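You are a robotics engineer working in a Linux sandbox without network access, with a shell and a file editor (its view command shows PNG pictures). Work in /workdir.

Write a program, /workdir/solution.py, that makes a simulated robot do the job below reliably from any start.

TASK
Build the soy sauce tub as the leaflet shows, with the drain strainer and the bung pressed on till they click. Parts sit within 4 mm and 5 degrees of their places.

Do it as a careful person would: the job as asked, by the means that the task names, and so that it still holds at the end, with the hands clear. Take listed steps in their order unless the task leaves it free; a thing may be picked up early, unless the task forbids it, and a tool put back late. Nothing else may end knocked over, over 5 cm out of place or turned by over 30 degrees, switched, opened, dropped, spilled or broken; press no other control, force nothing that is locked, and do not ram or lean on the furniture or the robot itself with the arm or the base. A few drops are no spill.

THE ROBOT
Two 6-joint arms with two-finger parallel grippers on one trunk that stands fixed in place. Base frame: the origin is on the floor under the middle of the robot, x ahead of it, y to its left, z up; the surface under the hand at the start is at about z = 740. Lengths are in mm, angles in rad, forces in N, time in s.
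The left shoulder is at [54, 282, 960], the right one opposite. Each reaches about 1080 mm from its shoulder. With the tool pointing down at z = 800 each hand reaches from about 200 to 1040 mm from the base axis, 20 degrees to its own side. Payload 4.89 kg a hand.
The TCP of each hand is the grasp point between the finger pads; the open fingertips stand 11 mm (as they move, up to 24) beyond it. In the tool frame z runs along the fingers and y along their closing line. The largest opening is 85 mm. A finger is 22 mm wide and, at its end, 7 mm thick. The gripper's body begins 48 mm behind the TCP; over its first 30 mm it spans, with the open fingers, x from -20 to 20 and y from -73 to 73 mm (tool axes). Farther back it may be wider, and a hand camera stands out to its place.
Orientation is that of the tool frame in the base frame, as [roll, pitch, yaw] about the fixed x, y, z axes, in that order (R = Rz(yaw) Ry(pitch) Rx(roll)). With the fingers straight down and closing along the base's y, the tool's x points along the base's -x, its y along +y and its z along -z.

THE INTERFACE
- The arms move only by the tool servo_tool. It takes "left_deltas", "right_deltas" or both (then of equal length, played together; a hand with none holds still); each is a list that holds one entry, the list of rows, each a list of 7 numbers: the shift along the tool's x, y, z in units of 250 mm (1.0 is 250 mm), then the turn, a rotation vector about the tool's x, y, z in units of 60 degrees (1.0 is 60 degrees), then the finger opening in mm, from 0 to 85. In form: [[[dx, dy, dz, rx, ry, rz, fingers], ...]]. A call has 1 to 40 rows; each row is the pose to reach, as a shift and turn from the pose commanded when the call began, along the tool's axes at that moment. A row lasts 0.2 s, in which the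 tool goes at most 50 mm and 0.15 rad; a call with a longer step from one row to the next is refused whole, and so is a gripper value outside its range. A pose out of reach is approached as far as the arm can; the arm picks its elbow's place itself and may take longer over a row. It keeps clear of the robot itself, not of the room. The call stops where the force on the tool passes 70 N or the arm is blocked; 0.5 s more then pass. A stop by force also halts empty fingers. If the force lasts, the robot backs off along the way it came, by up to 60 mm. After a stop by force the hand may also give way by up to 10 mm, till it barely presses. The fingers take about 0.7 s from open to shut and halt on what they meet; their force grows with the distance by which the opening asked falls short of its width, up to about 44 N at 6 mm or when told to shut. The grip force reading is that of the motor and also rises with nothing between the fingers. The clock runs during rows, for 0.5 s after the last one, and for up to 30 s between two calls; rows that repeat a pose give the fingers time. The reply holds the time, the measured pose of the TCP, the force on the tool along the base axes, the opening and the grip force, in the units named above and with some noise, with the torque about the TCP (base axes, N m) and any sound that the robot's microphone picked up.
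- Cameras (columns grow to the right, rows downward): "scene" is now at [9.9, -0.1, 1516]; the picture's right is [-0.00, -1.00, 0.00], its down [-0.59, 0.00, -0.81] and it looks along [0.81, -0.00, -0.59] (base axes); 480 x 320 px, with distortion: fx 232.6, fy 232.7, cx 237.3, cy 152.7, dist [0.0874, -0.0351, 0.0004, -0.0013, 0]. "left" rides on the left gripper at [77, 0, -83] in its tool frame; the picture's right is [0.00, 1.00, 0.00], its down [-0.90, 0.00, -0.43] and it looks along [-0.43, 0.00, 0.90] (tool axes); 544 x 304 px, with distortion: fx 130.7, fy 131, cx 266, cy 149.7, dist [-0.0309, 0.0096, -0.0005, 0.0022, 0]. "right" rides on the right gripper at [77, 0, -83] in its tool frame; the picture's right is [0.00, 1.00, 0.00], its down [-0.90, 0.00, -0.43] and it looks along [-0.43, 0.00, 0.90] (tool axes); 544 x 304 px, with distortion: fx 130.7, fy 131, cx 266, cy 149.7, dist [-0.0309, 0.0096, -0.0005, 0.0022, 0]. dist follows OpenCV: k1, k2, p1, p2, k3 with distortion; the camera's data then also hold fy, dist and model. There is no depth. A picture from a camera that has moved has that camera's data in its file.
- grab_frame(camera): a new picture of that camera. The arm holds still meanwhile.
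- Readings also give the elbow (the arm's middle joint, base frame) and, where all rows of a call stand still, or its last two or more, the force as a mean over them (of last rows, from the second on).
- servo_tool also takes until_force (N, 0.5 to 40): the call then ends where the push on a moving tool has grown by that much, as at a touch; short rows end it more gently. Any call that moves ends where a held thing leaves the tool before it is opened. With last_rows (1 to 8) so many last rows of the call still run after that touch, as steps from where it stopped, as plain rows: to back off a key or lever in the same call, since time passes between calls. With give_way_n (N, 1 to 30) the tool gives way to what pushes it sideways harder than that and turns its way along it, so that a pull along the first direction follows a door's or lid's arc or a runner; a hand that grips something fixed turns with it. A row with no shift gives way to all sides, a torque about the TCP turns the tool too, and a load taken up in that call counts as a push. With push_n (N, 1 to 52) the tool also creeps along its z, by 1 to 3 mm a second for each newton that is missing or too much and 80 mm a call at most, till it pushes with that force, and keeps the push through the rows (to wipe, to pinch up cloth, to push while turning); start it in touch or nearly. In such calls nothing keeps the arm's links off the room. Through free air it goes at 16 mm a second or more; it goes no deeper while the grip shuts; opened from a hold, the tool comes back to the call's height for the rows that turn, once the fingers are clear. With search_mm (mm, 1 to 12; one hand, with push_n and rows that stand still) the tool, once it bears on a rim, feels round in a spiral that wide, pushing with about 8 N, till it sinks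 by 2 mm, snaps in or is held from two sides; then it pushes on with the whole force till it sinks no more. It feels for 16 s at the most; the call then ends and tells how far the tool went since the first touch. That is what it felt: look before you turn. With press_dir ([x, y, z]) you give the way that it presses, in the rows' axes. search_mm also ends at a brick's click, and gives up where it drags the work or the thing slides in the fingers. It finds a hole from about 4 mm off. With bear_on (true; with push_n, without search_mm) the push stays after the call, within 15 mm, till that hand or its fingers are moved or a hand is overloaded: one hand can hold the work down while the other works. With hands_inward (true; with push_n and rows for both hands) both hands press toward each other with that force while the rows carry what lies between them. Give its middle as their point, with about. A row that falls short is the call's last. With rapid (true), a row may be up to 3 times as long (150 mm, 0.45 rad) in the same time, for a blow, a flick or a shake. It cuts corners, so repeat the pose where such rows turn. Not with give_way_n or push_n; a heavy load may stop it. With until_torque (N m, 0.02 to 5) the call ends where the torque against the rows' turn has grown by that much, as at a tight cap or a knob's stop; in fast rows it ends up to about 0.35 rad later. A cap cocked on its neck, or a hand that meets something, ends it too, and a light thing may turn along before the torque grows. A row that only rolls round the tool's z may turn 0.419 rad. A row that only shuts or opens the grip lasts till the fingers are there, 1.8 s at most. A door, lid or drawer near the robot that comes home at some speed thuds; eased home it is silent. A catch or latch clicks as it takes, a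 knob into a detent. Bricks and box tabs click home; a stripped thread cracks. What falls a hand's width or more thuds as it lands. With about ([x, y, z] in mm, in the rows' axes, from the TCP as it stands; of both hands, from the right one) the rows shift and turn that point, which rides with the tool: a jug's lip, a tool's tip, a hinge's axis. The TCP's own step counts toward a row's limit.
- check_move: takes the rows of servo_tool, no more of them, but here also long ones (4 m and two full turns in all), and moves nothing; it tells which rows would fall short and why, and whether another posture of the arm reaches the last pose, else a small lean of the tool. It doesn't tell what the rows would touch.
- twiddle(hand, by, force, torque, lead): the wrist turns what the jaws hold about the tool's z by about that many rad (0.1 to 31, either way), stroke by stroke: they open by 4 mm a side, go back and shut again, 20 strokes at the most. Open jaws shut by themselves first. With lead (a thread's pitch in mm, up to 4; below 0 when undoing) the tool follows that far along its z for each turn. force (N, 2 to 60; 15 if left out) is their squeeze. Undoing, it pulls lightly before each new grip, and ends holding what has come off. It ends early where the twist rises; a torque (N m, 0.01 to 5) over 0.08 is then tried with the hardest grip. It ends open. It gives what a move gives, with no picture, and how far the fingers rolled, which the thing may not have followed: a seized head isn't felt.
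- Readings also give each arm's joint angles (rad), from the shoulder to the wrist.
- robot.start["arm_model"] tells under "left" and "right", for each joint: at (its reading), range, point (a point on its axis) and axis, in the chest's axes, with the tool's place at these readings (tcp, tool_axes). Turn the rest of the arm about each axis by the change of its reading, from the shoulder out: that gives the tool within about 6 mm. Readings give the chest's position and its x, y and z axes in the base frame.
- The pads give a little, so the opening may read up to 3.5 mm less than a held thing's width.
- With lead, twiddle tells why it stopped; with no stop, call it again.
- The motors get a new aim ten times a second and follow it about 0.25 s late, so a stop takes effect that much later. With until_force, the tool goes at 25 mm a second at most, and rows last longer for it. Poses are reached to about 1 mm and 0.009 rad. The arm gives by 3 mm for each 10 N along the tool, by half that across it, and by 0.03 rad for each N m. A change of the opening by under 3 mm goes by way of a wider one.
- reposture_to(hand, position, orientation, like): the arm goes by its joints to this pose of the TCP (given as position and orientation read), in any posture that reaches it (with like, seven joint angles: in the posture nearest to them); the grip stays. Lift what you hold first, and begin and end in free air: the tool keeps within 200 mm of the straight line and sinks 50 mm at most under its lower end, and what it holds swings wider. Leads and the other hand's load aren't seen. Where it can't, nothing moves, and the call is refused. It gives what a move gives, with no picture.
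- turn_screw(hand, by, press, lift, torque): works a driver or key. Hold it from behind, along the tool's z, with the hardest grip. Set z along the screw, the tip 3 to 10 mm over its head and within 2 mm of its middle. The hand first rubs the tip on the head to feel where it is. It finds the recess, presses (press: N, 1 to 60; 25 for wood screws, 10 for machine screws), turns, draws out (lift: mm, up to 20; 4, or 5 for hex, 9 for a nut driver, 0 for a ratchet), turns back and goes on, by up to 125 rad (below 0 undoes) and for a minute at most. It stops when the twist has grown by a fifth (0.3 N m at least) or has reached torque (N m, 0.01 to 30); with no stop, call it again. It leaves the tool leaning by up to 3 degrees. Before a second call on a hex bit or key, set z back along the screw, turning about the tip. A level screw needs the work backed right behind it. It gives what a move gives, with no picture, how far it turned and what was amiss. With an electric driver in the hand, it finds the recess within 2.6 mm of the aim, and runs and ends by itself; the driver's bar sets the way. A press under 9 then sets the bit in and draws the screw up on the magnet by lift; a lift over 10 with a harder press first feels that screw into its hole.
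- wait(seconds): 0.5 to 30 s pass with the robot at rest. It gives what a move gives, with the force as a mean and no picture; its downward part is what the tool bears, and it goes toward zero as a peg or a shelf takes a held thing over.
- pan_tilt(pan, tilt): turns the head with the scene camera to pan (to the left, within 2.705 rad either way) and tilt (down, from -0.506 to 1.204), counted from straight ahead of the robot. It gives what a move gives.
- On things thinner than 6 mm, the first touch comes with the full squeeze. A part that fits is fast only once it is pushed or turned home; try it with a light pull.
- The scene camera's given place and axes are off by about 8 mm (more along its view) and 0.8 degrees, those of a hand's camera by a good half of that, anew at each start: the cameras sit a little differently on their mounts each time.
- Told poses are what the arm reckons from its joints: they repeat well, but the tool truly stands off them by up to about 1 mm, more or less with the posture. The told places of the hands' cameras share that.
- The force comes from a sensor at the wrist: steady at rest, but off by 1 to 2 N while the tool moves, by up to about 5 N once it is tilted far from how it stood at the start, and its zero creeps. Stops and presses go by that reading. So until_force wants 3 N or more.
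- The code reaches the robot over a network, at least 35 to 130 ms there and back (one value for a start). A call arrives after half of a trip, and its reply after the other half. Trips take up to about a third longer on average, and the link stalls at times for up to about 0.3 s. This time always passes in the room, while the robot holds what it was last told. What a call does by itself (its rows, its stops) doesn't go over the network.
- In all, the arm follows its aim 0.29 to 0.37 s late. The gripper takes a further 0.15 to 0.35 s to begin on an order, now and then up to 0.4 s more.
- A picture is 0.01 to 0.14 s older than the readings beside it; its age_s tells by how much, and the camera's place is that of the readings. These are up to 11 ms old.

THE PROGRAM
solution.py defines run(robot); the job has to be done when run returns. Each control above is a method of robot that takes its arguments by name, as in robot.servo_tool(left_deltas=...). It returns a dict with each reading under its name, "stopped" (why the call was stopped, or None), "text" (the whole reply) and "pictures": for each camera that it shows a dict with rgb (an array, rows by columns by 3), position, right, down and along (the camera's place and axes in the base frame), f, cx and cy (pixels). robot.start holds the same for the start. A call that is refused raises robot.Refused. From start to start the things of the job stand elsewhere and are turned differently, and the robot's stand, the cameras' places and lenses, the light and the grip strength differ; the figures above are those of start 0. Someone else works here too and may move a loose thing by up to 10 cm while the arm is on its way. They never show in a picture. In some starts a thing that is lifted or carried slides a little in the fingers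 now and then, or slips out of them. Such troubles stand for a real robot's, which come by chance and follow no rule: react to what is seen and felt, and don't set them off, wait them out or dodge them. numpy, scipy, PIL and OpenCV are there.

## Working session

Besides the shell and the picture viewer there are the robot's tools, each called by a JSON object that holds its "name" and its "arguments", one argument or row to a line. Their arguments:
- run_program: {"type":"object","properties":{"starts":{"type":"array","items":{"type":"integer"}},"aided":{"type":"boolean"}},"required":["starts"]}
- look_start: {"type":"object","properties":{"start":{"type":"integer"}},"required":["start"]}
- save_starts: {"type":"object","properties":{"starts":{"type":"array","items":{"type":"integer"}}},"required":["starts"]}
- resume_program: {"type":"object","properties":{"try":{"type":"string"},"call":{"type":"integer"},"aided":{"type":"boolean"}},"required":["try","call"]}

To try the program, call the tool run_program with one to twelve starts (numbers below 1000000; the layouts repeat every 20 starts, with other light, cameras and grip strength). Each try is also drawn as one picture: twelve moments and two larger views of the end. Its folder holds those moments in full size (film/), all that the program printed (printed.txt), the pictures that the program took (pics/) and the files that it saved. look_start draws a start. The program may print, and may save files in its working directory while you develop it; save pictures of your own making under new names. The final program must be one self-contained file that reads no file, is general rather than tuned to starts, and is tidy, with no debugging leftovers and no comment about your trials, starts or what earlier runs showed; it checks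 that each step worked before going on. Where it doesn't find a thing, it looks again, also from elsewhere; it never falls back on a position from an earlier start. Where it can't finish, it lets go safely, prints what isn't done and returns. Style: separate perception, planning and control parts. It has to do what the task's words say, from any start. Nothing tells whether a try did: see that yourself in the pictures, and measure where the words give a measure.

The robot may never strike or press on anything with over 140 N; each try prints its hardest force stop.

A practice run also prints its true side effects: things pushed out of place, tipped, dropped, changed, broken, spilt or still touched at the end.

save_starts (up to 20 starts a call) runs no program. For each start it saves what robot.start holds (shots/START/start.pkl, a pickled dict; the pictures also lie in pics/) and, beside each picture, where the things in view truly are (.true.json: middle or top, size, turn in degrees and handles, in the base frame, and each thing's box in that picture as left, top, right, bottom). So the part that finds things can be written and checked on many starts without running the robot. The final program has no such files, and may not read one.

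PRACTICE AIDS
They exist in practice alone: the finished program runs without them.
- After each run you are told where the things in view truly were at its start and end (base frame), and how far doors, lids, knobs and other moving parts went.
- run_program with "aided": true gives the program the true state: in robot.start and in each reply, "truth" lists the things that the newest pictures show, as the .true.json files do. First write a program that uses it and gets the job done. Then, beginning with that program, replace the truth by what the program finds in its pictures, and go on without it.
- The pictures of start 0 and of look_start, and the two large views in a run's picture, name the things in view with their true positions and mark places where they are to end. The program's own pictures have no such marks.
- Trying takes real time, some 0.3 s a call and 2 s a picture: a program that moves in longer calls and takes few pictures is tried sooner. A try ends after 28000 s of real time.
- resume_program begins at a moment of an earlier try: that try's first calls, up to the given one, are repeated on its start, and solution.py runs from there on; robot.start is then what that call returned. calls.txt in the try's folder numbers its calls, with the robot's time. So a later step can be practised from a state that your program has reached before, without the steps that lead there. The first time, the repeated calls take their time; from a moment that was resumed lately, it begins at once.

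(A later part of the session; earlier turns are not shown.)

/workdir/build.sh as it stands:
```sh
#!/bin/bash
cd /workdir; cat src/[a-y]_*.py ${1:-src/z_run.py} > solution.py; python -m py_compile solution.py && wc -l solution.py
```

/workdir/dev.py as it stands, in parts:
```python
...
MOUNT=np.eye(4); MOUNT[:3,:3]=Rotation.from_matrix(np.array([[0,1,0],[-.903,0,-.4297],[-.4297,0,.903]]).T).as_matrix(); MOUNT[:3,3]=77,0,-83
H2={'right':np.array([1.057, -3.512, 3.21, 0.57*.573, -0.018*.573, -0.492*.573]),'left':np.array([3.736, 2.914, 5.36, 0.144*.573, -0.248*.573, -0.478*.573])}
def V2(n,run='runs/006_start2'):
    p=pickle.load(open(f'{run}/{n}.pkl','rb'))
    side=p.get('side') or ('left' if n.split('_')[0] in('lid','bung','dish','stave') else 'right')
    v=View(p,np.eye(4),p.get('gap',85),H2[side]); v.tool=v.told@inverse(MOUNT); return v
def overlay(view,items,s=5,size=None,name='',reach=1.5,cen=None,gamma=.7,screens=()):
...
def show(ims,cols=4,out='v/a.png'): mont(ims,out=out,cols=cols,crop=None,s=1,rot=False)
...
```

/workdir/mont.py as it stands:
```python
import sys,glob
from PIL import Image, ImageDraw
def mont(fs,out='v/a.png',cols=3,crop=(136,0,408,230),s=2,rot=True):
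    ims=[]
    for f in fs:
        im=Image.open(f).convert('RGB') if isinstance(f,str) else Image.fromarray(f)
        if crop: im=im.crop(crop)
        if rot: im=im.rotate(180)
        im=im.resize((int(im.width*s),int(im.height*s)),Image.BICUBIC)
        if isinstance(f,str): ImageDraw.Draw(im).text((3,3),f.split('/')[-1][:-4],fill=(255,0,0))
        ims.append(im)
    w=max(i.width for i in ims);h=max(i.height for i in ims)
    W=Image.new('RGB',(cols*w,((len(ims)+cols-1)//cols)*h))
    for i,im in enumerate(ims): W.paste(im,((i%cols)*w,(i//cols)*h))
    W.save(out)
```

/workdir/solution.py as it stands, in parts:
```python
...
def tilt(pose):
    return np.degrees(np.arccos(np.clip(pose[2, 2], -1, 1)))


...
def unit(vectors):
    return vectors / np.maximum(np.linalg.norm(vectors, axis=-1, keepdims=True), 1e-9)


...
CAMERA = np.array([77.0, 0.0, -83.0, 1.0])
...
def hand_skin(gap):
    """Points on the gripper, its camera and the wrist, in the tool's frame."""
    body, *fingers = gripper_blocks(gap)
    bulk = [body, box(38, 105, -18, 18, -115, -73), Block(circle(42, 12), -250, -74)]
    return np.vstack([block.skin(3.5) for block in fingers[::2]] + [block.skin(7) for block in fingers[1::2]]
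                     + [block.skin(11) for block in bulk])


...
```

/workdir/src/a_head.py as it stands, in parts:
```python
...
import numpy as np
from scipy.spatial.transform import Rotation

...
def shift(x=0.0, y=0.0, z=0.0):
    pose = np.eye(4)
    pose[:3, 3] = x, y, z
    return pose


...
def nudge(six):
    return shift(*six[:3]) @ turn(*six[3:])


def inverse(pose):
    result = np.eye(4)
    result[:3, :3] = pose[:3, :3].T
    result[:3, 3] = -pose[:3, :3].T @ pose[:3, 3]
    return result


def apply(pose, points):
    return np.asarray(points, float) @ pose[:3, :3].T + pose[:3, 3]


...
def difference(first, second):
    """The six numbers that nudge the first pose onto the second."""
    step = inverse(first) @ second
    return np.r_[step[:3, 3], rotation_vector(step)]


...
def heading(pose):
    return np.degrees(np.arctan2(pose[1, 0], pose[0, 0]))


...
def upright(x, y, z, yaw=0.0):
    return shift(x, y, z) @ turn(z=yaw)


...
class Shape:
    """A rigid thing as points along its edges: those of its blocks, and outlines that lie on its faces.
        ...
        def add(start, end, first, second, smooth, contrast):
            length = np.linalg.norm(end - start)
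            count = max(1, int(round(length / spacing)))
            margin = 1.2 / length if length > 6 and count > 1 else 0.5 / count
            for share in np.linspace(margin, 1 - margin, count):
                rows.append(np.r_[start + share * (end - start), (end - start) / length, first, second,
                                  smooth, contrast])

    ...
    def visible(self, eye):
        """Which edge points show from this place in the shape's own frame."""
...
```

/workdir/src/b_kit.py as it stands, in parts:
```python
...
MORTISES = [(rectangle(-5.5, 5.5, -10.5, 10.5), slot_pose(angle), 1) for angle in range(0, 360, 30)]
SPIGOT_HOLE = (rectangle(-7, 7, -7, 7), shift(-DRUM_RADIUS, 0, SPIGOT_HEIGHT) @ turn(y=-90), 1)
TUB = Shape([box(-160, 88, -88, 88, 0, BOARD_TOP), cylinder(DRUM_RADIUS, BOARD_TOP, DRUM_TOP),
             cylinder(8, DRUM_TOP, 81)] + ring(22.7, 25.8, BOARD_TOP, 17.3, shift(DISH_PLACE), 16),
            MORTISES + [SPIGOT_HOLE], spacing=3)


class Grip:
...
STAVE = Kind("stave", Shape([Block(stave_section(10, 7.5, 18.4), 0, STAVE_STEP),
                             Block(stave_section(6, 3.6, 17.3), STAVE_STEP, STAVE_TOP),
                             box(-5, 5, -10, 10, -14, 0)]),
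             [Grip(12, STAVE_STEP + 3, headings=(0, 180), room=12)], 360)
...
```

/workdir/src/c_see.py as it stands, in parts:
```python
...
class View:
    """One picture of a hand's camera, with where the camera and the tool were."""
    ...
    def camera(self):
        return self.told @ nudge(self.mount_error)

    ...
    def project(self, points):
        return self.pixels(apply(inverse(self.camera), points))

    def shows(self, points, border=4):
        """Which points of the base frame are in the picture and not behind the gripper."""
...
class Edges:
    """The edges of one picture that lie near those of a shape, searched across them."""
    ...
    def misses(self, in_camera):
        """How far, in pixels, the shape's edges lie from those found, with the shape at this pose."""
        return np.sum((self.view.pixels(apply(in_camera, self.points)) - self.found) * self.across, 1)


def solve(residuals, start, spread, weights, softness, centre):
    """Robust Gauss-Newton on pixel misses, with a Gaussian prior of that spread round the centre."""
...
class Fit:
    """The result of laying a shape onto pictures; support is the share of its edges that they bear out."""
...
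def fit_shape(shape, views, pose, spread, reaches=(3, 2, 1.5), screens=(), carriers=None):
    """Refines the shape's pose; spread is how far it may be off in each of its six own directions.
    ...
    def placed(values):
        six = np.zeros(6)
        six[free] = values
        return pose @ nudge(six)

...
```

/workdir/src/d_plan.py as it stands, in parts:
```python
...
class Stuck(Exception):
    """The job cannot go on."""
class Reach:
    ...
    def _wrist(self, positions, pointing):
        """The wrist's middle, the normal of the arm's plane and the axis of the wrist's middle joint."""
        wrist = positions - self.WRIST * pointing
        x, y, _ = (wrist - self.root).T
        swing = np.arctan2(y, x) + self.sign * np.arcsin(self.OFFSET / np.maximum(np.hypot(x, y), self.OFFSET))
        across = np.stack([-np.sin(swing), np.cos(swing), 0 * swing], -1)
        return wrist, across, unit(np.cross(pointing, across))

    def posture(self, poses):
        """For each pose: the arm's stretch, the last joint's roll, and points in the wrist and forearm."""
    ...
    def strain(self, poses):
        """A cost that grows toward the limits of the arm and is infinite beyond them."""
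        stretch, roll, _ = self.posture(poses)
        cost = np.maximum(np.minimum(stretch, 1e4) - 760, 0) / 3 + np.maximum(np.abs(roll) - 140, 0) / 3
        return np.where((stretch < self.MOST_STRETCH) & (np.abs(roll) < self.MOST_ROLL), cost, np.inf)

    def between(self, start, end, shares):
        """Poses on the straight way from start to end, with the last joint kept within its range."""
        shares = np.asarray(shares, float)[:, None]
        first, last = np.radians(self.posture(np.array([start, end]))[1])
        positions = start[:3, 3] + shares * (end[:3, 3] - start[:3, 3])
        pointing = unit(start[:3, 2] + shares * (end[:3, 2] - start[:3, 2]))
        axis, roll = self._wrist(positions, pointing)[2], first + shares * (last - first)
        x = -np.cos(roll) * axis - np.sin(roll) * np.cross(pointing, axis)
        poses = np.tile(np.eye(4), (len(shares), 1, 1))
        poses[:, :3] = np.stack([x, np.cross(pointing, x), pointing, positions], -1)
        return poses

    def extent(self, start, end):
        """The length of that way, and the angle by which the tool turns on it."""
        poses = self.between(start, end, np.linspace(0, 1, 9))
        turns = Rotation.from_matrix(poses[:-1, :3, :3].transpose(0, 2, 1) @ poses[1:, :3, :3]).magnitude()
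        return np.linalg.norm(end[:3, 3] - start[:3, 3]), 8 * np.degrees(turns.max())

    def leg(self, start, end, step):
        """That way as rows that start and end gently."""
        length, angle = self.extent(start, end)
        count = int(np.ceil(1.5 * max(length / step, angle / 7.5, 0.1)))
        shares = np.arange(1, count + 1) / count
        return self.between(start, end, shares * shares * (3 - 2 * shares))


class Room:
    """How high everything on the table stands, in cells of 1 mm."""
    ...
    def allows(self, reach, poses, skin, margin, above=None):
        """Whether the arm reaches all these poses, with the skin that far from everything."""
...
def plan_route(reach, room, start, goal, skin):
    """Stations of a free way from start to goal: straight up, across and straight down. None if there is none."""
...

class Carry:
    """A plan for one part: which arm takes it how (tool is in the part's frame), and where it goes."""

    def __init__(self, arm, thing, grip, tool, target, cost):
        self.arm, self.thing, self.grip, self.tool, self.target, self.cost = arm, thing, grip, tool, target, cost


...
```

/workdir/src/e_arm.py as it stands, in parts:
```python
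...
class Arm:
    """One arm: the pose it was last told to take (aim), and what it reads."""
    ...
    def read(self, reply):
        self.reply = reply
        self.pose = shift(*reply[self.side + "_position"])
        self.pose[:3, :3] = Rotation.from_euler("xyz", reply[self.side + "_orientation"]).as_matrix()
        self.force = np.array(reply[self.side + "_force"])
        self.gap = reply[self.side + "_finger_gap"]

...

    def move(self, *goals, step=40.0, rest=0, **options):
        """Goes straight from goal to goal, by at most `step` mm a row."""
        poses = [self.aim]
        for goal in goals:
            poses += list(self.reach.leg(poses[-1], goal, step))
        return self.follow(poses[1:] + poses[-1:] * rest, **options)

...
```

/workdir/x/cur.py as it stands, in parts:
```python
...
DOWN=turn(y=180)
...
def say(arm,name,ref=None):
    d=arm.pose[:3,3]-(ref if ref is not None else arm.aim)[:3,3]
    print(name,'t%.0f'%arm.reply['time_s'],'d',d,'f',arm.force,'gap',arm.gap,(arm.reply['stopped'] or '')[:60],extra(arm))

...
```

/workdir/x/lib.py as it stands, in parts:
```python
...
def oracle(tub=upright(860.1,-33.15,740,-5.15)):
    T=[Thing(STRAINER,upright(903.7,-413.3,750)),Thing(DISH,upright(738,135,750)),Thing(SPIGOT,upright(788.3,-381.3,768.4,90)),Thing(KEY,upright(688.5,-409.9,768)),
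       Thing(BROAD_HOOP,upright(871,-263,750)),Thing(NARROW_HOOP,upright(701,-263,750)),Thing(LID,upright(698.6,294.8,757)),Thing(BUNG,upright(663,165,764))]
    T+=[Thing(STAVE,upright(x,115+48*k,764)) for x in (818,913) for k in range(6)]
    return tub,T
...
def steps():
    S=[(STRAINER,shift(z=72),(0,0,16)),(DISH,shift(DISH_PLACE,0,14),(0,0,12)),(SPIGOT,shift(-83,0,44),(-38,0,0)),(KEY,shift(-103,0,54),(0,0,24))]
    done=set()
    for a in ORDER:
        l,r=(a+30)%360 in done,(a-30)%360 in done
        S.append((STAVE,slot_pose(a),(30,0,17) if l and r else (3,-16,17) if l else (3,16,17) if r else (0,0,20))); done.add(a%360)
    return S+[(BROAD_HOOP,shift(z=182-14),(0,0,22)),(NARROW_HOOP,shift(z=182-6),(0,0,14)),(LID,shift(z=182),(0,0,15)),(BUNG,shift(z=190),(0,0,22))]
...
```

View /workdir/runs/010_start2/film.png

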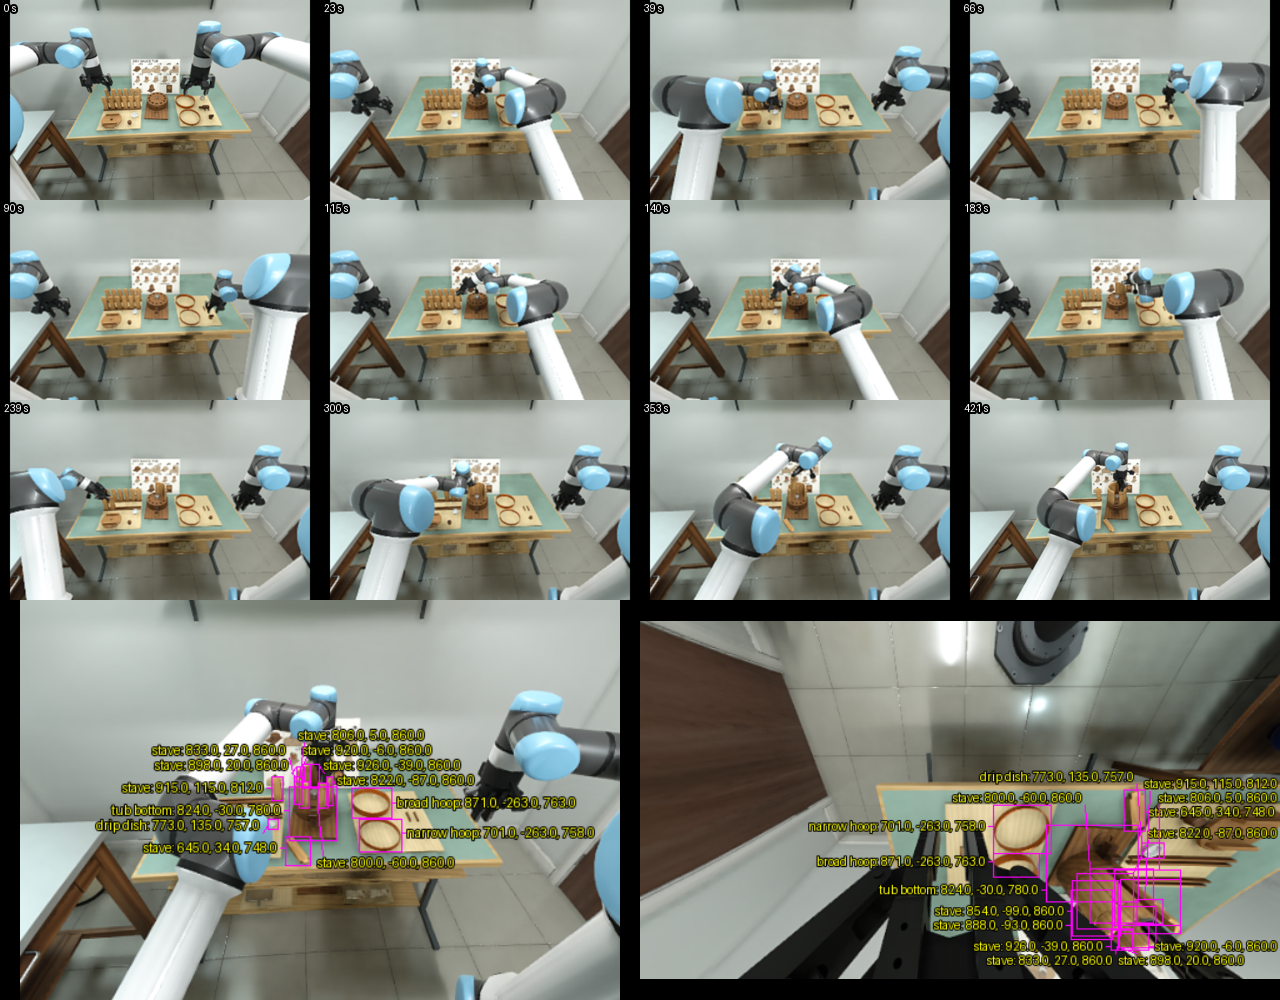

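```bash
cd /workdir
cat > t3.py <<'E'
from dev import *
exec(open('x/lib.py').read())
r='runs/010_start2'; tub,T=oracle(); S=steps(); ims=[]; placed=[]
for n in range(4,15):
    kind,target,off=S[n]; v=V2(f'in{n}',r)
    P=tub@target@shift(*off)
    scr=[(STAVE.shape,p) for p in placed]
    ft=fit_shape(TUB,[v],tub,[1,1,0,0,0,.5],(2,1.5),screens=scr+[(STAVE.shape,P)])
    f=fit_shape(STAVE.shape,[v],P@shift(z=0),[1.5,1.5,1,.7,.7,.7],(2.5,2,1.5),screens=scr)
    print(n,round(heading(target)),'stave',difference(P,f.pose),'sd',f.doubt[:3],'%.2f'%f.support,'tub',difference(tub@target,ft.pose@target)[:2],'%.2f'%ft.support)
    ims.append(overlay(v,[(STAVE.shape,f.pose)],s=None,size=(260,420),name=str(n),screens=scr))
    if n!=10: placed.append(tub@target)
show(ims,6)
E
python t3.py
```

```text
4 0 stave [ 0.41 -0.07 -0.33  0.48  0.29  1.33] sd [0.16 0.3  0.19] 0.75 tub [ 0.33 -0.17] 0.83
5 -30 stave [ 1.28  0.18  0.91  0.31 -0.27  0.43] sd [0.17 0.31 0.19] 0.73 tub [0.04 0.43] 0.78
6 -60 stave [0.39 1.2  0.13 0.84 0.01 1.81] sd [0.17 0.33 0.19] 0.76 tub [-0.31  0.41] 0.83
7 -90 stave [ 0.17  0.13  0.37 -0.54  0.03  1.11] sd [0.17 0.32 0.21] 0.83 tub [ 0.09 -0.3 ] 0.84
8 30 stave [-0.35 -0.4  -0.41 -0.04  0.79 -0.23] sd [0.16 0.32 0.26] 0.65 tub [ 0.17 -0.28] 0.78
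9 60 stave [ 1.21 -0.21 -0.46  0.75 -0.1   0.99] sd [0.14 0.34 0.28] 0.87 tub [-0.28 -0.57] 0.79
10 90 stave [ 0.53 -3.1  -1.32 -1.48 -0.1   0.82] sd [0.14 0.37 0.29] 0.81 tub [0.11 0.03] 0.81
11 120 stave [ 0.02 -1.34 -0.69  0.33 -0.35 -0.14] sd [0.19 0.35 0.45] 0.87 tub [-0.37 -0.19] 0.76
12 150 stave [ 0.89 -1.66 -0.26  0.03 -0.41  0.19] sd [0.12 0.35 0.21] 0.86 tub [-0.55  0.04] 0.76
13 -120 stave [-0.08 -0.12  0.36 -0.22  0.13  0.32] sd [0.18 0.36 0.54] 0.90 tub [-0.34 -0.22] 0.78
14 -150 stave [-0.72 -0.16  0.06  0.22  0.71  1.06] sd [0.25 0.68 0.53] 0.80 tub [0.27 0.64] 0.85
```

View /workdir/v/a.png

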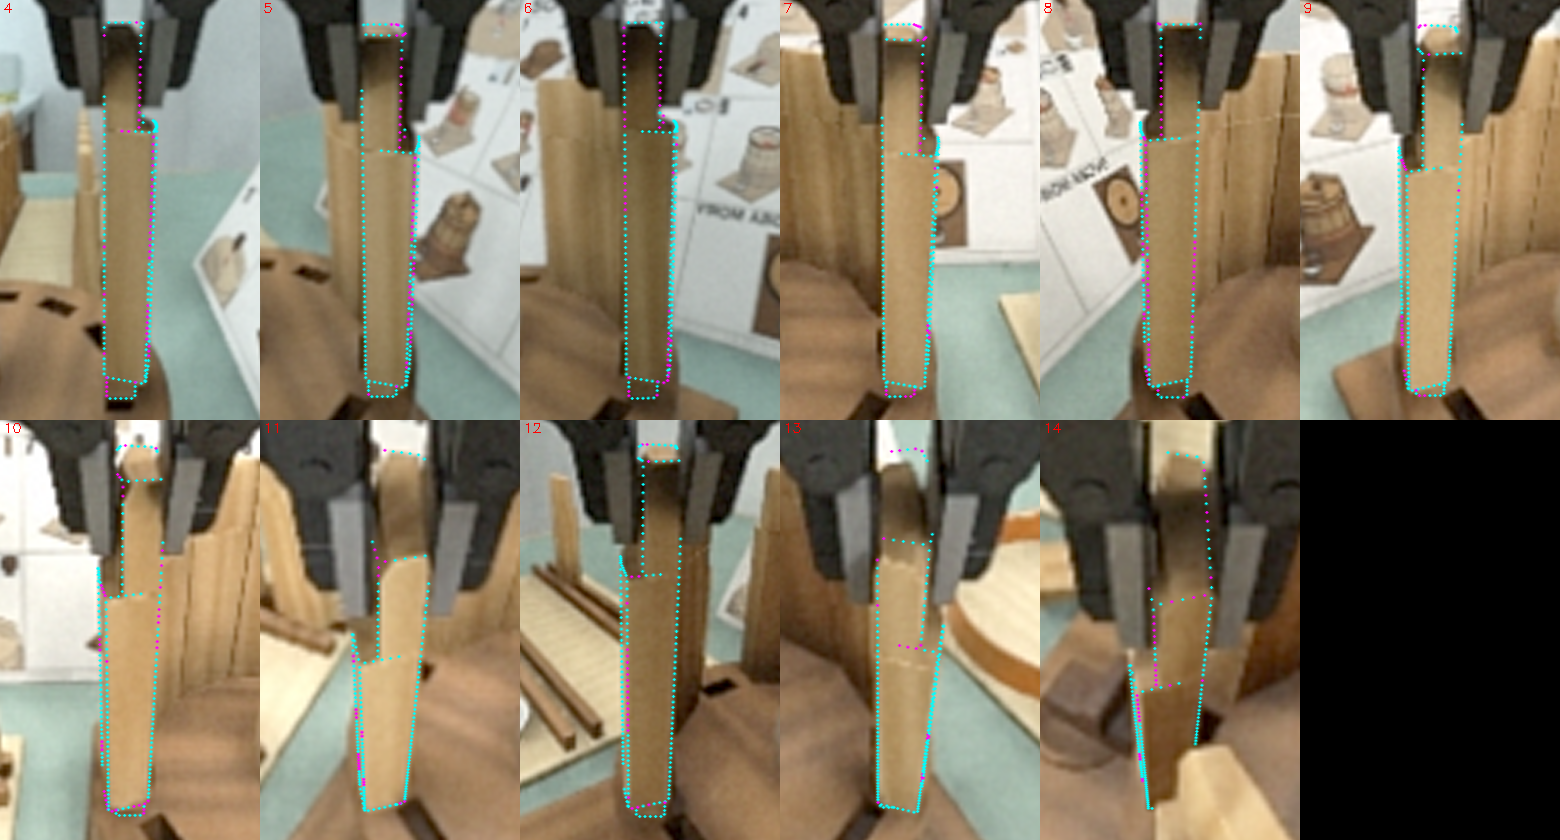

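```bash
cd /workdir
cat >> src/c_see.py <<'E'


def edge_chart(views, corner, size, cell, z):
    """The views' edges, laid on the level plane at height z. Each cell holds a complex number with twice the
    edge's direction as its angle; an edge that truly lies at that height adds up over the views."""
    coarse = np.array(size) // 4
    x, y = (corner[k] + cell * (4 * np.arange(coarse[k]) + 1.5) for k in (0, 1))
    grid = np.stack([*np.meshgrid(x, y, indexing="ij"), np.full(coarse, z)], -1)
    total, weights = np.zeros(size, np.complex64), np.full(size, 0.02, np.float32)
    for view in views:
        sight = view.camera[:3, 3] - grid
        distance = np.linalg.norm(sight, axis=-1)
        detail = np.minimum(view.focal[0] * sight[..., 2] / distance ** 2, 1.0)
        seen = view.shows(grid.reshape(-1, 3)).reshape(coarse) & (sight[..., 2] > 40)
        if not seen.any():
            continue
        weight = cv2.erode((seen * (detail * sight[..., 2] / distance) ** 2).astype(np.float32), None)
        pixels, weight, detail = (cv2.resize(layer.astype(np.float32), size[::-1])
                                  for layer in (view.project(grid), weight, detail))
        flat = cv2.GaussianBlur(cv2.remap(view.rgb, pixels, None, cv2.INTER_LINEAR), None, 0.7)
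        slope = (cv2.Sobel(flat, -1, 0, 1) + 1j * cv2.Sobel(flat, -1, 1, 0)) / 8
        faint = 0.035 * np.clip(detail * cell, 0.3, 1.5)
        total += weight * np.sum(slope ** 2, -1) / (np.sum(np.abs(slope) ** 2, -1) + faint ** 2)
        weights += weight
    return ndimage.gaussian_filter(total / weights, 0.8)


def propose(shape, rest, symmetry, views, area, count):
    """Likely poses of a shape that lies as `rest` says, turned about z and shifted within the area
    (x0, x1, y0, y1), as (score, pose), best first. Only its level edges that show from above count."""
    points, tangents = apply(rest, shape.points), shape.tangents @ rest[:3, :3].T
    level = shape.visible(apply(inverse(rest), [0, 0, 1e5])) & (np.abs(tangents[:, 2]) < 0.4)
    points, tangents = points[level], tangents[level]
    flat, normals = points[:, 0] + 1j * points[:, 1], -(tangents[:, 0] + 1j * tangents[:, 1]) ** 2
    radius = np.abs(flat).max()
    cell = float(np.clip(radius / 45, 1.5, 3.0))
    corner = np.array(area[::2]) - radius
    size = tuple(4 * fft.next_fast_len(int((area[k + 1] - area[k] + 2 * radius) / cell / 4) + 1) for k in (0, 2))
    layers = np.round((points[:, 2].max() - points[:, 2]) / 7)
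    layers = [layers == layer for layer in np.unique(layers) if np.mean(layers == layer) > 0.08]
    spectra = [fft.fft2(edge_chart(views, corner, size, cell, points[layer, 2].mean())) for layer in layers]
    best, best_yaw = np.full(size, -np.inf), np.zeros(size)
    for yaw in np.linspace(0, symmetry, 1 + int(np.radians(symmetry) * radius / (2.5 * cell)), endpoint=False):
        spin, total = np.exp(1j * np.radians(yaw)), 0
        for layer, spectrum in zip(layers, spectra):
            cells, pattern = np.round(flat[layer] * spin / cell), np.zeros(size, np.complex64)
            np.add.at(pattern, (cells.real.astype(int), cells.imag.astype(int)), normals[layer] * spin ** 2)
            total = total + spectrum * np.conj(fft.fft2(pattern))
        score = fft.ifft2(total).real / np.sum(layers)
        best_yaw[score > best] = yaw
        best = np.maximum(best, score)
    places = corner + cell * np.argwhere(best == ndimage.maximum_filter(best, 7))
    places = places[np.all((places >= area[::2]) & (places <= area[1::2]), 1)]
    cells = tuple(np.round((places - corner) / cell).astype(int).T)
    return [(best[cells][k], upright(*places[k], 0, best_yaw[cells][k]) @ rest)
            for k in np.argsort(-best[cells])[:count]]
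E
sed -i 's/^from scipy.spatial.transform/from scipy import fft, ndimage\nfrom scipy.spatial.transform/' src/a_head.py
cat >> dev.py <<'E'
import json,time
def startviews(st):
    d=pickle.load(open(f'shots/{st}/start.pkl','rb')); out=[]
    for s in ('left','right'):
        v=View(d['pictures'][s],np.eye(4),85,np.zeros(6)); v.tool=v.told@inverse(MOUNT); out.append(v)
    return out
def truetub(st):
    t=json.load(open(f'shots/{st%20}/pics/000_scene.true.json'))['things'][0]
    return upright(*t['centre'][:2],740,t['yaw']+90)@shift(36)
E
cat > t4.py <<'E'
from dev import *
for st in range(20):
    V=startviews(st); t0=time.time(); out=[]
    for vs in (V,V[:1],V[1:]):
        P=propose(TUB,shift(z=740),360,vs,(600,1000,-500,500),3)
        out.append('%.2f/%.2f %s'%(P[0][0],P[1][0],difference(truetub(st),P[0][1])[[0,1,5]].round()))
    print(st,*out,'%.1fs'%((time.time()-t0)/3))
E
python t4.py
```

```text
0 0.20/0.20 [-159.  343.   80.] 0.21/0.20 [-159.  343.   80.] 0.18/0.17 [-244. -193.  170.] 0.5s
1 0.22/0.20 [-1. -3. -0.] 0.20/0.19 [-192.  312.   91.] 0.16/0.14 [-172. -249. -179.] 0.5s
2 0.21/0.19 [-226.  302.   97.] 0.22/0.19 [-226.  302.   94.] 0.16/0.16 [-172. -248. -176.] 0.5s
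3 0.22/0.22 [-5. -1. -0.] 0.21/0.20 [-188.  328.   98.] 0.21/0.16 [-5. -1. -0.] 0.5s
4 0.23/0.21 [-218.  319.   94.] 0.23/0.22 [-218.  319.   94.] 0.19/0.18 [-202. -230. -179.] 0.5s
5 0.18/0.16 [-185.  328.   89.] 0.18/0.14 [-185.  328.   89.] 0.16/0.16 [-176. -251.   92.] 0.5s
6 0.22/0.21 [-150.  360.   81.] 0.22/0.20 [-150.  360.   81.] 0.17/0.16 [-230. -186.  171.] 0.5s
7 0.21/0.20 [-235.  340.   95.] 0.21/0.20 [-235.  340.   95.] 0.17/0.17 [-179. -188.   95.] 0.5s
8 0.20/0.19 [-222.  481. -175.] 0.20/0.19 [-222.  481. -175.] 0.17/0.14 [-171. -246.   96.] 0.5s
9 0.22/0.22 [-202.  358.   91.] 0.22/0.22 [-202.  358.   91.] 0.16/0.16 [ 2. -3.  1.] 0.5s
10 0.20/0.19 [-225.  340.   91.] 0.20/0.17 [-225.  340.   91.] 0.19/0.18 [ 0. -3. -1.] 0.5s
11 0.20/0.19 [-190.  321.   91.] 0.19/0.19 [-124.  494.    2.] 0.17/0.14 [ 4.  3. -0.] 0.5s
12 0.20/0.17 [-159.  366.   87.] 0.20/0.17 [-168.  363.   92.] 0.15/0.15 [-165. -171.  176.] 0.5s
13 0.22/0.21 [-206.  370.   92.] 0.22/0.21 [-206.  370.   89.] 0.17/0.17 [ -38. -185.    5.] 0.5s
14 0.19/0.17 [-216.  349.   92.] 0.19/0.16 [-216.  349.   92.] 0.16/0.15 [-206. -173. -178.] 0.5s
15 0.21/0.21 [-215.  355.   91.] 0.21/0.21 [-173.  356.   94.] 0.19/0.18 [-1. -4. -0.] 0.5s
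16 0.20/0.19 [-100.  343.   77.] 0.20/0.19 [-100.  343.   77.] 0.17/0.15 [ 3. -4. -1.] 0.5s
17 0.21/0.20 [-119.  335.   86.] 0.21/0.21 [-119.  335.   86.] 0.19/0.18 [-177. -257.   96.] 0.5s
18 0.21/0.20 [-206.  323.   95.] 0.21/0.20 [-206.  323.   98.] 0.16/0.15 [-153. -233. -175.] 0.5s
19 0.20/0.19 [-199.  342.   88.] 0.20/0.20 [-202.  342.   88.] 0.18/0.18 [-192. -213.  180.] 0.5s
```

```bash
cd /workdir; cat > t5.py <<'E'
from dev import *
def cim(c):
    hsv=np.stack([(np.angle(c)%(2*np.pi))/(2*np.pi)*179,np.full(c.shape,255),np.clip(np.abs(c)*300,0,255)],-1).astype(np.uint8)
    return cv2.cvtColor(hsv,cv2.COLOR_HSV2RGB)[::-1,::-1]
V=startviews(2)
ims=[cv2.resize(cim(edge_chart(V,np.array([550,-540]),(160,360),3,z)),None,fx=2,fy=2) for z in (754,812)]
ims+=[cv2.resize((255*v.rgb[::-1,::-1]).astype(np.uint8),(720,402))[:320] for v in V]
show(ims,2)
E
python t5.py
```

```text
(no output)
```

View /workdir/v/a.png

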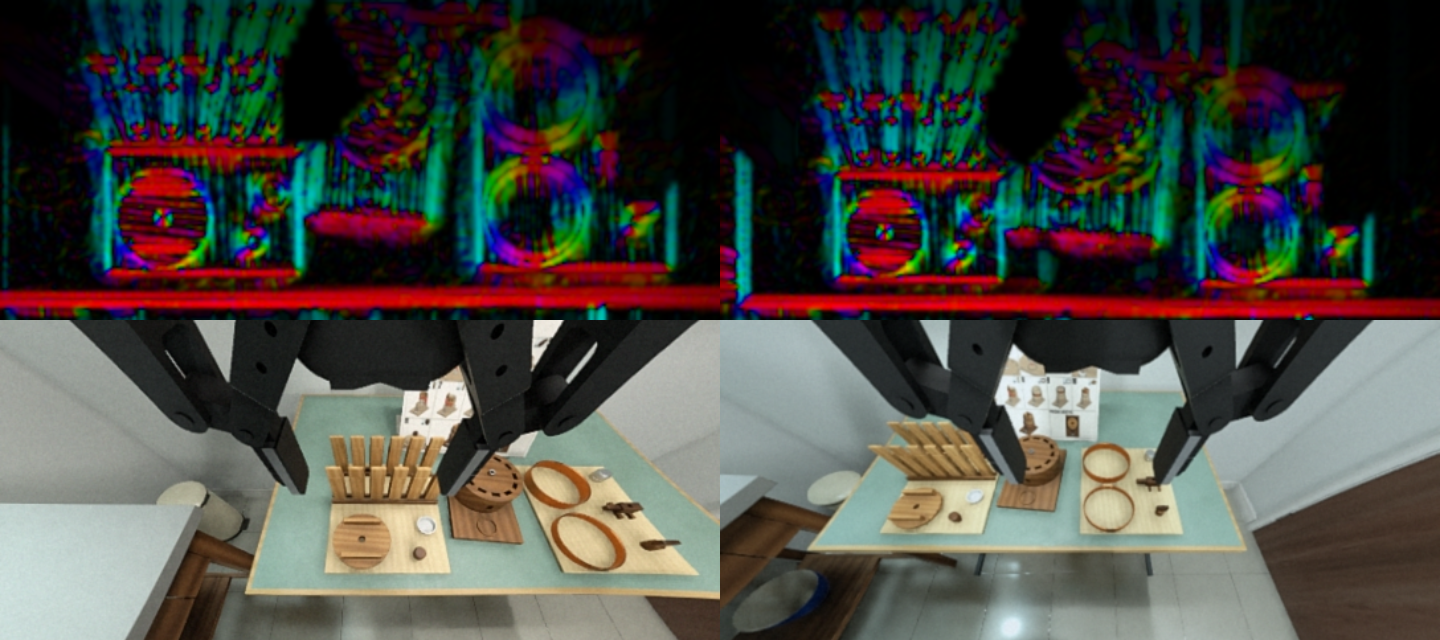

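```bash
cd /workdir; cat >> src/c_see.py <<'E'


def calibrate(views, tub):
    """Finds how a camera truly sits on its mount, from views of the bare tub bottom from several sides.

    Sets the views' mount error and returns the fit of the tub.
    """
    mount_error = views[0].mount_error
    spread = np.array([4, 4, 5, 0.6, 0.6, 0.6, 12, 12, 0.6, 4])

    def placed(values):
        return tub @ upright(*values[6:])

    def residuals(values):
        return np.concatenate([edge.misses(inverse(edge.view.told @ nudge(values[:6])) @ placed(values))
                               for edge in edges])

    apart = [fit_shape(TUB, [view], tub, (8, 8, 5, 0.7, 0.7, 2), (7, 4, 2.5)).pose for view in views]
    values, poses = np.r_[mount_error, np.zeros(4)], apart
    for softness in (2.0, 0.8, 0.5):
        edges = [Edges(view, MORTISE_RING, pose, 2) for view, pose in zip(views, poses)]
        weights = np.concatenate([edge.weight for edge in edges])
        for factor in (3, 1):
            values, covariance = solve(residuals, values, spread, weights, factor * softness, 0)
        mount_error[:], poses = values[:6], [placed(values)] * len(views)
    return Fit(placed(values), np.mean(np.abs(residuals(values)) < 0.7), np.sqrt(np.diag(covariance))[:6])
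E
python - <<'E'
s=open('/workdir/src/b_kit.py').read()
s=s.replace("            MORTISES + [SPIGOT_HOLE], spacing=3)\n","            MORTISES + [SPIGOT_HOLE], spacing=3)\nMORTISE_RING = Shape(outlines=MORTISES, spacing=2.5)\n")
open('/workdir/src/b_kit.py','w').write(s)
E
cat > t6.py <<'E'
from dev import *
for side in ('right','left'):
    for sub in (range(10),(2,0,5),(2,1,0,4,5),(8,9,6),(8,7,9,4,6),(8,7,9,4,6,3)):
        V=[V2(f'cal_{side}{i}','runs/007_start2') for i in sub]; m=np.zeros(6)
        for v in V: v.mount_error=m
        t0=time.time(); f=calibrate(V,upright(864,-29,740,-3))
        print(side,list(sub),m-H2[side],'sd',f.doubt,f.pose[:3,3],'%.2f %.2f %.1fs'%(heading(f.pose),f.support,time.time()-t0))
E
python t6.py; python - <<'E'
import json
print({tuple(json.load(open(f'/workdir/shots/{s}/pics/000_scene.true.json'))['things'][0]['foot_top_z']) for s in range(20)})
E
```

```text
right [0, 1, 2, 3, 4, 5, 6, 7, 8, 9] [-0.04 -0.05 -0.02 -0.03  0.01  0.01] sd [0.13 0.13 0.09 0.04 0.05 0.05] [860.16 -33.11 739.88] -5.13 1.00 0.5s
right [2, 0, 5] [ 0.44 -0.14  0.21  0.01 -0.15  0.12] sd [0.28 0.29 0.15 0.09 0.1  0.1 ] [860.13 -32.98 739.63] -5.33 1.00 0.1s
right [2, 1, 0, 4, 5] [ 0.41  0.04  0.11  0.03 -0.16  0.14] sd [0.24 0.22 0.15 0.07 0.09 0.09] [860.12 -33.02 739.76] -5.33 1.00 0.2s
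right [8, 9, 6] [-0.34 -0.25 -0.22 -0.12  0.13 -0.12] sd [0.33 0.35 0.6  0.07 0.12 0.18] [860.1  -33.23 740.07] -4.99 1.00 0.1s
right [8, 7, 9, 4, 6] [-0.18  0.02 -0.17 -0.03  0.07 -0.1 ] sd [0.27 0.32 0.59 0.05 0.1  0.13] [860.14 -33.23 740.  ] -5.01 1.00 0.2s
right [8, 7, 9, 4, 6, 3] [-0.25 -0.09 -0.   -0.05  0.09 -0.1 ] sd [0.17 0.15 0.15 0.04 0.06 0.08] [860.21 -33.2  739.87] -5.00 1.00 0.3s
left [0, 1, 2, 3, 4, 5, 6, 7, 8, 9] [-0.04  0.03 -0.04 -0.01  0.02 -0.01] sd [0.13 0.13 0.09 0.04 0.05 0.05] [859.75 -33.32 739.76] -5.19 1.00 0.4s
left [2, 0, 5] [-0.12  0.4  -0.1   0.09  0.06 -0.1 ] sd [0.28 0.3  0.15 0.09 0.1  0.09] [859.75 -33.29 739.77] -5.09 1.00 0.1s
left [2, 1, 0, 4, 5] [-0.    0.27 -0.13  0.04  0.03 -0.09] sd [0.23 0.21 0.15 0.07 0.08 0.08] [859.75 -33.32 739.8 ] -5.12 1.00 0.2s
left [8, 9, 6] [-0.14  0.14 -0.25  0.01  0.01 -0.01] sd [0.32 0.35 0.6  0.07 0.12 0.18] [859.71 -33.2  740.05] -5.20 1.00 0.1s
left [8, 7, 9, 4, 6] [ 0.11  0.17 -0.36 -0.01 -0.06  0.12] sd [0.26 0.32 0.59 0.05 0.1  0.14] [859.66 -33.18 740.15] -5.33 1.00 0.2s
left [8, 7, 9, 4, 6, 3] [-0.13 -0.05  0.02 -0.02  0.04 -0.03] sd [0.17 0.16 0.15 0.05 0.06 0.08] [859.76 -33.36 739.76] -5.17 1.00 0.3s
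{(740.0, 821.0)}
```

```bash
cd /workdir; python - <<'E'
s=open('src/d_plan.py').read()
s=s.replace('''        count = int(np.ceil(1.5 * max(length / step, angle / 7.5, 0.1)))
        shares = np.arange(1, count + 1) / count
        return self.between(start, end, shares * shares * (3 - 2 * shares))
''','''        rows = max(length / step, angle / 8.2)
        speeds = np.ones(1) if rows < 0.5 else np.r_[0.5, np.ones(int(np.ceil(rows)) - 1), 0.5]
        return self.between(start, end, np.cumsum(speeds) / speeds.sum())
''')
s=s.replace('''    def between(self, start, end, shares):''','''    def poses(self, positions, pointing, roll):
        """Tool poses from where the TCP is, where the fingers point and the last joint's roll."""
        axis, roll = self._wrist(positions, pointing)[2], np.radians(roll)[:, None]
        x = -np.cos(roll) * axis - np.sin(roll) * np.cross(pointing, axis)
        poses = np.tile(np.eye(4), (len(x), 1, 1))
        poses[:, :3] = np.stack([x, np.cross(pointing, x), pointing, positions], -1)
        return poses

    def between(self, start, end, shares):''')
a=s.index('        shares = np.asarray(shares, float)[:, None]'); b=s.index('    def extent')
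s=s[:a]+'''        shares = np.asarray(shares, float)
        first, last = self.posture(np.array([start, end]))[1]
        return self.poses(start[:3, 3] + np.outer(shares, end[:3, 3] - start[:3, 3]),
                          unit(start[:3, 2] + np.outer(shares, end[:3, 2] - start[:3, 2])),
                          first + shares * (last - first))

'''+s[b:]
s=s.replace('''class Carry:''','''def plan_look(reach, room, skin, point, distance, roll=0.0, lean=0, origin=CAMERA):
    """A free pose with the point that far ahead of the origin, a place on the hand; None if there is none.

    The hand leans back toward its shoulder by `lean`, or by as much more as it needs to get there.
    """
    outward = unit((point - reach.root) * [1, 1, 0])
    for more, farther in itertools.product(range(0, 45, 5), (0, 20, 45, 80)):
        angle = np.radians(lean + more)
        pointing = np.sin(angle) * outward - [0, 0, np.cos(angle)]
        pose = reach.poses((point - (distance + farther) * pointing)[None], pointing[None], [roll])[0]
        pose = pose @ shift(*-origin[:3])
        if room.allows(reach, pose, skin, 12) and reach.strain(pose[None])[0] < 12:
            return pose
    return None


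class Carry:''')
open('src/d_plan.py','w').write(s)
s=open('src/e_arm.py').read()
s=s.replace('step=40.0','step=48.0')
open('src/e_arm.py','w').write(s)
E
cat > x/e8.py <<'E'
def goto(arm,room,goal,skin,rest=1):
    way=plan_route(arm.reach,room,arm.aim,goal,skin)
    if way is None: raise Stuck('no route')
    arm.move(*way,rest=rest)
    if arm.reply['stopped']: say(arm,'STOP')
def park(arm,room):
    goto(arm,room,upright(520,arm.reach.sign*450,1020)@DOWN,hand_skin(int(arm.opening)),0)
def grab(arm,name):
    pic=arm.robot.grab_frame(camera=arm.side)['pictures'][arm.side]; pic['side']=arm.side; pic['gap']=arm.gap; pic['tool']=arm.pose
    pickle.dump(pic,open(name+'.pkl','wb')); return View(pic,arm.pose,arm.gap,arm.mount_error)
def run(robot):
    L,R=Arm(robot,'left'),Arm(robot,'right'); room=Room([],880); skin=hand_skin(85); tub=None
    park(L,room)
    for arm,pts in ((R,[(700,-350),(870,-350),(820,-40)]),(L,[(700,300),(870,330),(870,150),(700,130)])):
        V=[]
        for k,p in enumerate(pts):
            goto(arm,room,plan_look(arm.reach,room,skin,np.r_[p,750.],250),skin); V.append(grab(arm,f'{arm.side}_s{k}'))
        if tub is None:
            P=propose(TUB,shift(z=740),360,V[-1:],(600,1000,-300,300),3); tub=P[0][1]; print([round(p[0],2) for p in P],tub[:2,3],heading(tub))
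        V=[]
        for k,(roll,lean) in enumerate([(0,40),(-80,15),(0,15),(80,15)]):
            goto(arm,room,plan_look(arm.reach,room,skin,apply(tub,[0,0,72]),90,roll,lean,np.zeros(3)),skin); V.append(grab(arm,f'{arm.side}_c{k}'))
        f=calibrate(V,tub); print(arm.mount_error,f.doubt,f.pose[:3,3],round(heading(f.pose),2),round(f.support,2))
        if arm is R: park(arm,room)
E
cat x/lib.py x/e8.py > x/cur.py; ./build.sh x/cur.py; cat > fake.py <<'E'
"""kinematic stand-in for the robot: checks row limits and counts time"""
import pickle,numpy as np
from scipy.spatial.transform import Rotation as Ro
class Fake:
    class Refused(Exception): pass
    def __init__(s,st):
        s.start=pickle.load(open(f'/workdir/shots/{st}/start.pkl','rb')); s.rep=dict(s.start); s.t=0
    def servo_tool(s,**k):
        for side in ('left','right'):
            if side+'_deltas' not in k: continue
            rows=np.array(k[side+'_deltas'][0]); assert 1<=len(rows)<=40
            P=np.vstack([np.zeros(3),rows[:,:3]*250]); Q=Ro.from_rotvec(np.vstack([np.zeros(3),rows[:,3:6]*np.pi/3]))
            assert np.linalg.norm(np.diff(P,axis=0),axis=1).max()<=50,'step'; assert (Q[:-1].inv()*Q[1:]).magnitude().max()<=.15,('turn',(Q[:-1].inv()*Q[1:]).magnitude().max())
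            R=Ro.from_euler('xyz',s.rep[side+'_orientation']); s.rep[side+'_position']=list(s.rep[side+'_position']+R.apply(P[-1])); s.rep[side+'_orientation']=list((R*Q[-1]).as_euler('xyz'))
            s.rep[side+'_finger_gap']=rows[-1,6]
        s.t+=.2*len(rows)+.6; s.rep['time_s']=s.t; return dict(s.rep)
    def grab_frame(s,camera): return s.start
E
cat > t7.py <<'E'
import os,sys; sys.path.insert(0,'/workdir'); from fake import Fake
exec(open('/workdir/solution.py').read()); os.makedirs('/tmp/f',exist_ok=True); os.chdir('/tmp/f')
propose=lambda *a:[(1,upright(875,-60,740,9))]
def calibrate(V,t):
    print([v.tool[:3,3].round() for v in V],[round(180-tilt(v.tool)) for v in V]); return Fit(t,1,0)
for st in (0,3,5):
    r=Fake(st); run(r); print(r.t)
E
python t7.py
```

```text
859 solution.py
[1] [875. -60.] 9.0
[array([796., -95., 915.]), array([849., -72., 918.]), array([849., -72., 918.]), array([849., -72., 918.])] [40, 15, 15, 15]
[0. 0. 0. 0. 0. 0.] 0 [875. -60. 740.] 9.0 1
[array([800., -16., 915.]), array([850., -46., 918.]), array([850., -46., 918.]), array([850., -46., 918.])] [40, 15, 15, 15]
[0. 0. 0. 0. 0. 0.] 0 [875. -60. 740.] 9.0 1
41.6
[1] [875. -60.] 9.0
[array([796., -95., 915.]), array([849., -72., 918.]), array([849., -72., 918.]), array([849., -72., 918.])] [40, 15, 15, 15]
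[0. 0. 0. 0. 0. 0.] 0 [875. -60. 740.] 9.0 1
[array([800., -16., 915.]), array([850., -46., 918.]), array([850., -46., 918.]), array([850., -46., 918.])] [40, 15, 15, 15]
[0. 0. 0. 0. 0. 0.] 0 [875. -60. 740.] 9.0 1
42.0
[1] [875. -60.] 9.0
[array([796., -95., 915.]), array([849., -72., 918.]), array([849., -72., 918.]), array([849., -72., 918.])] [40, 15, 15, 15]
[0. 0. 0. 0. 0. 0.] 0 [875. -60. 740.] 9.0 1
[array([800., -16., 915.]), array([850., -46., 918.]), array([850., -46., 918.]), array([850., -46., 918.])] [40, 15, 15, 15]
[0. 0. 0. 0. 0. 0.] 0 [875. -60. 740.] 9.0 1
41.800000000000004
```

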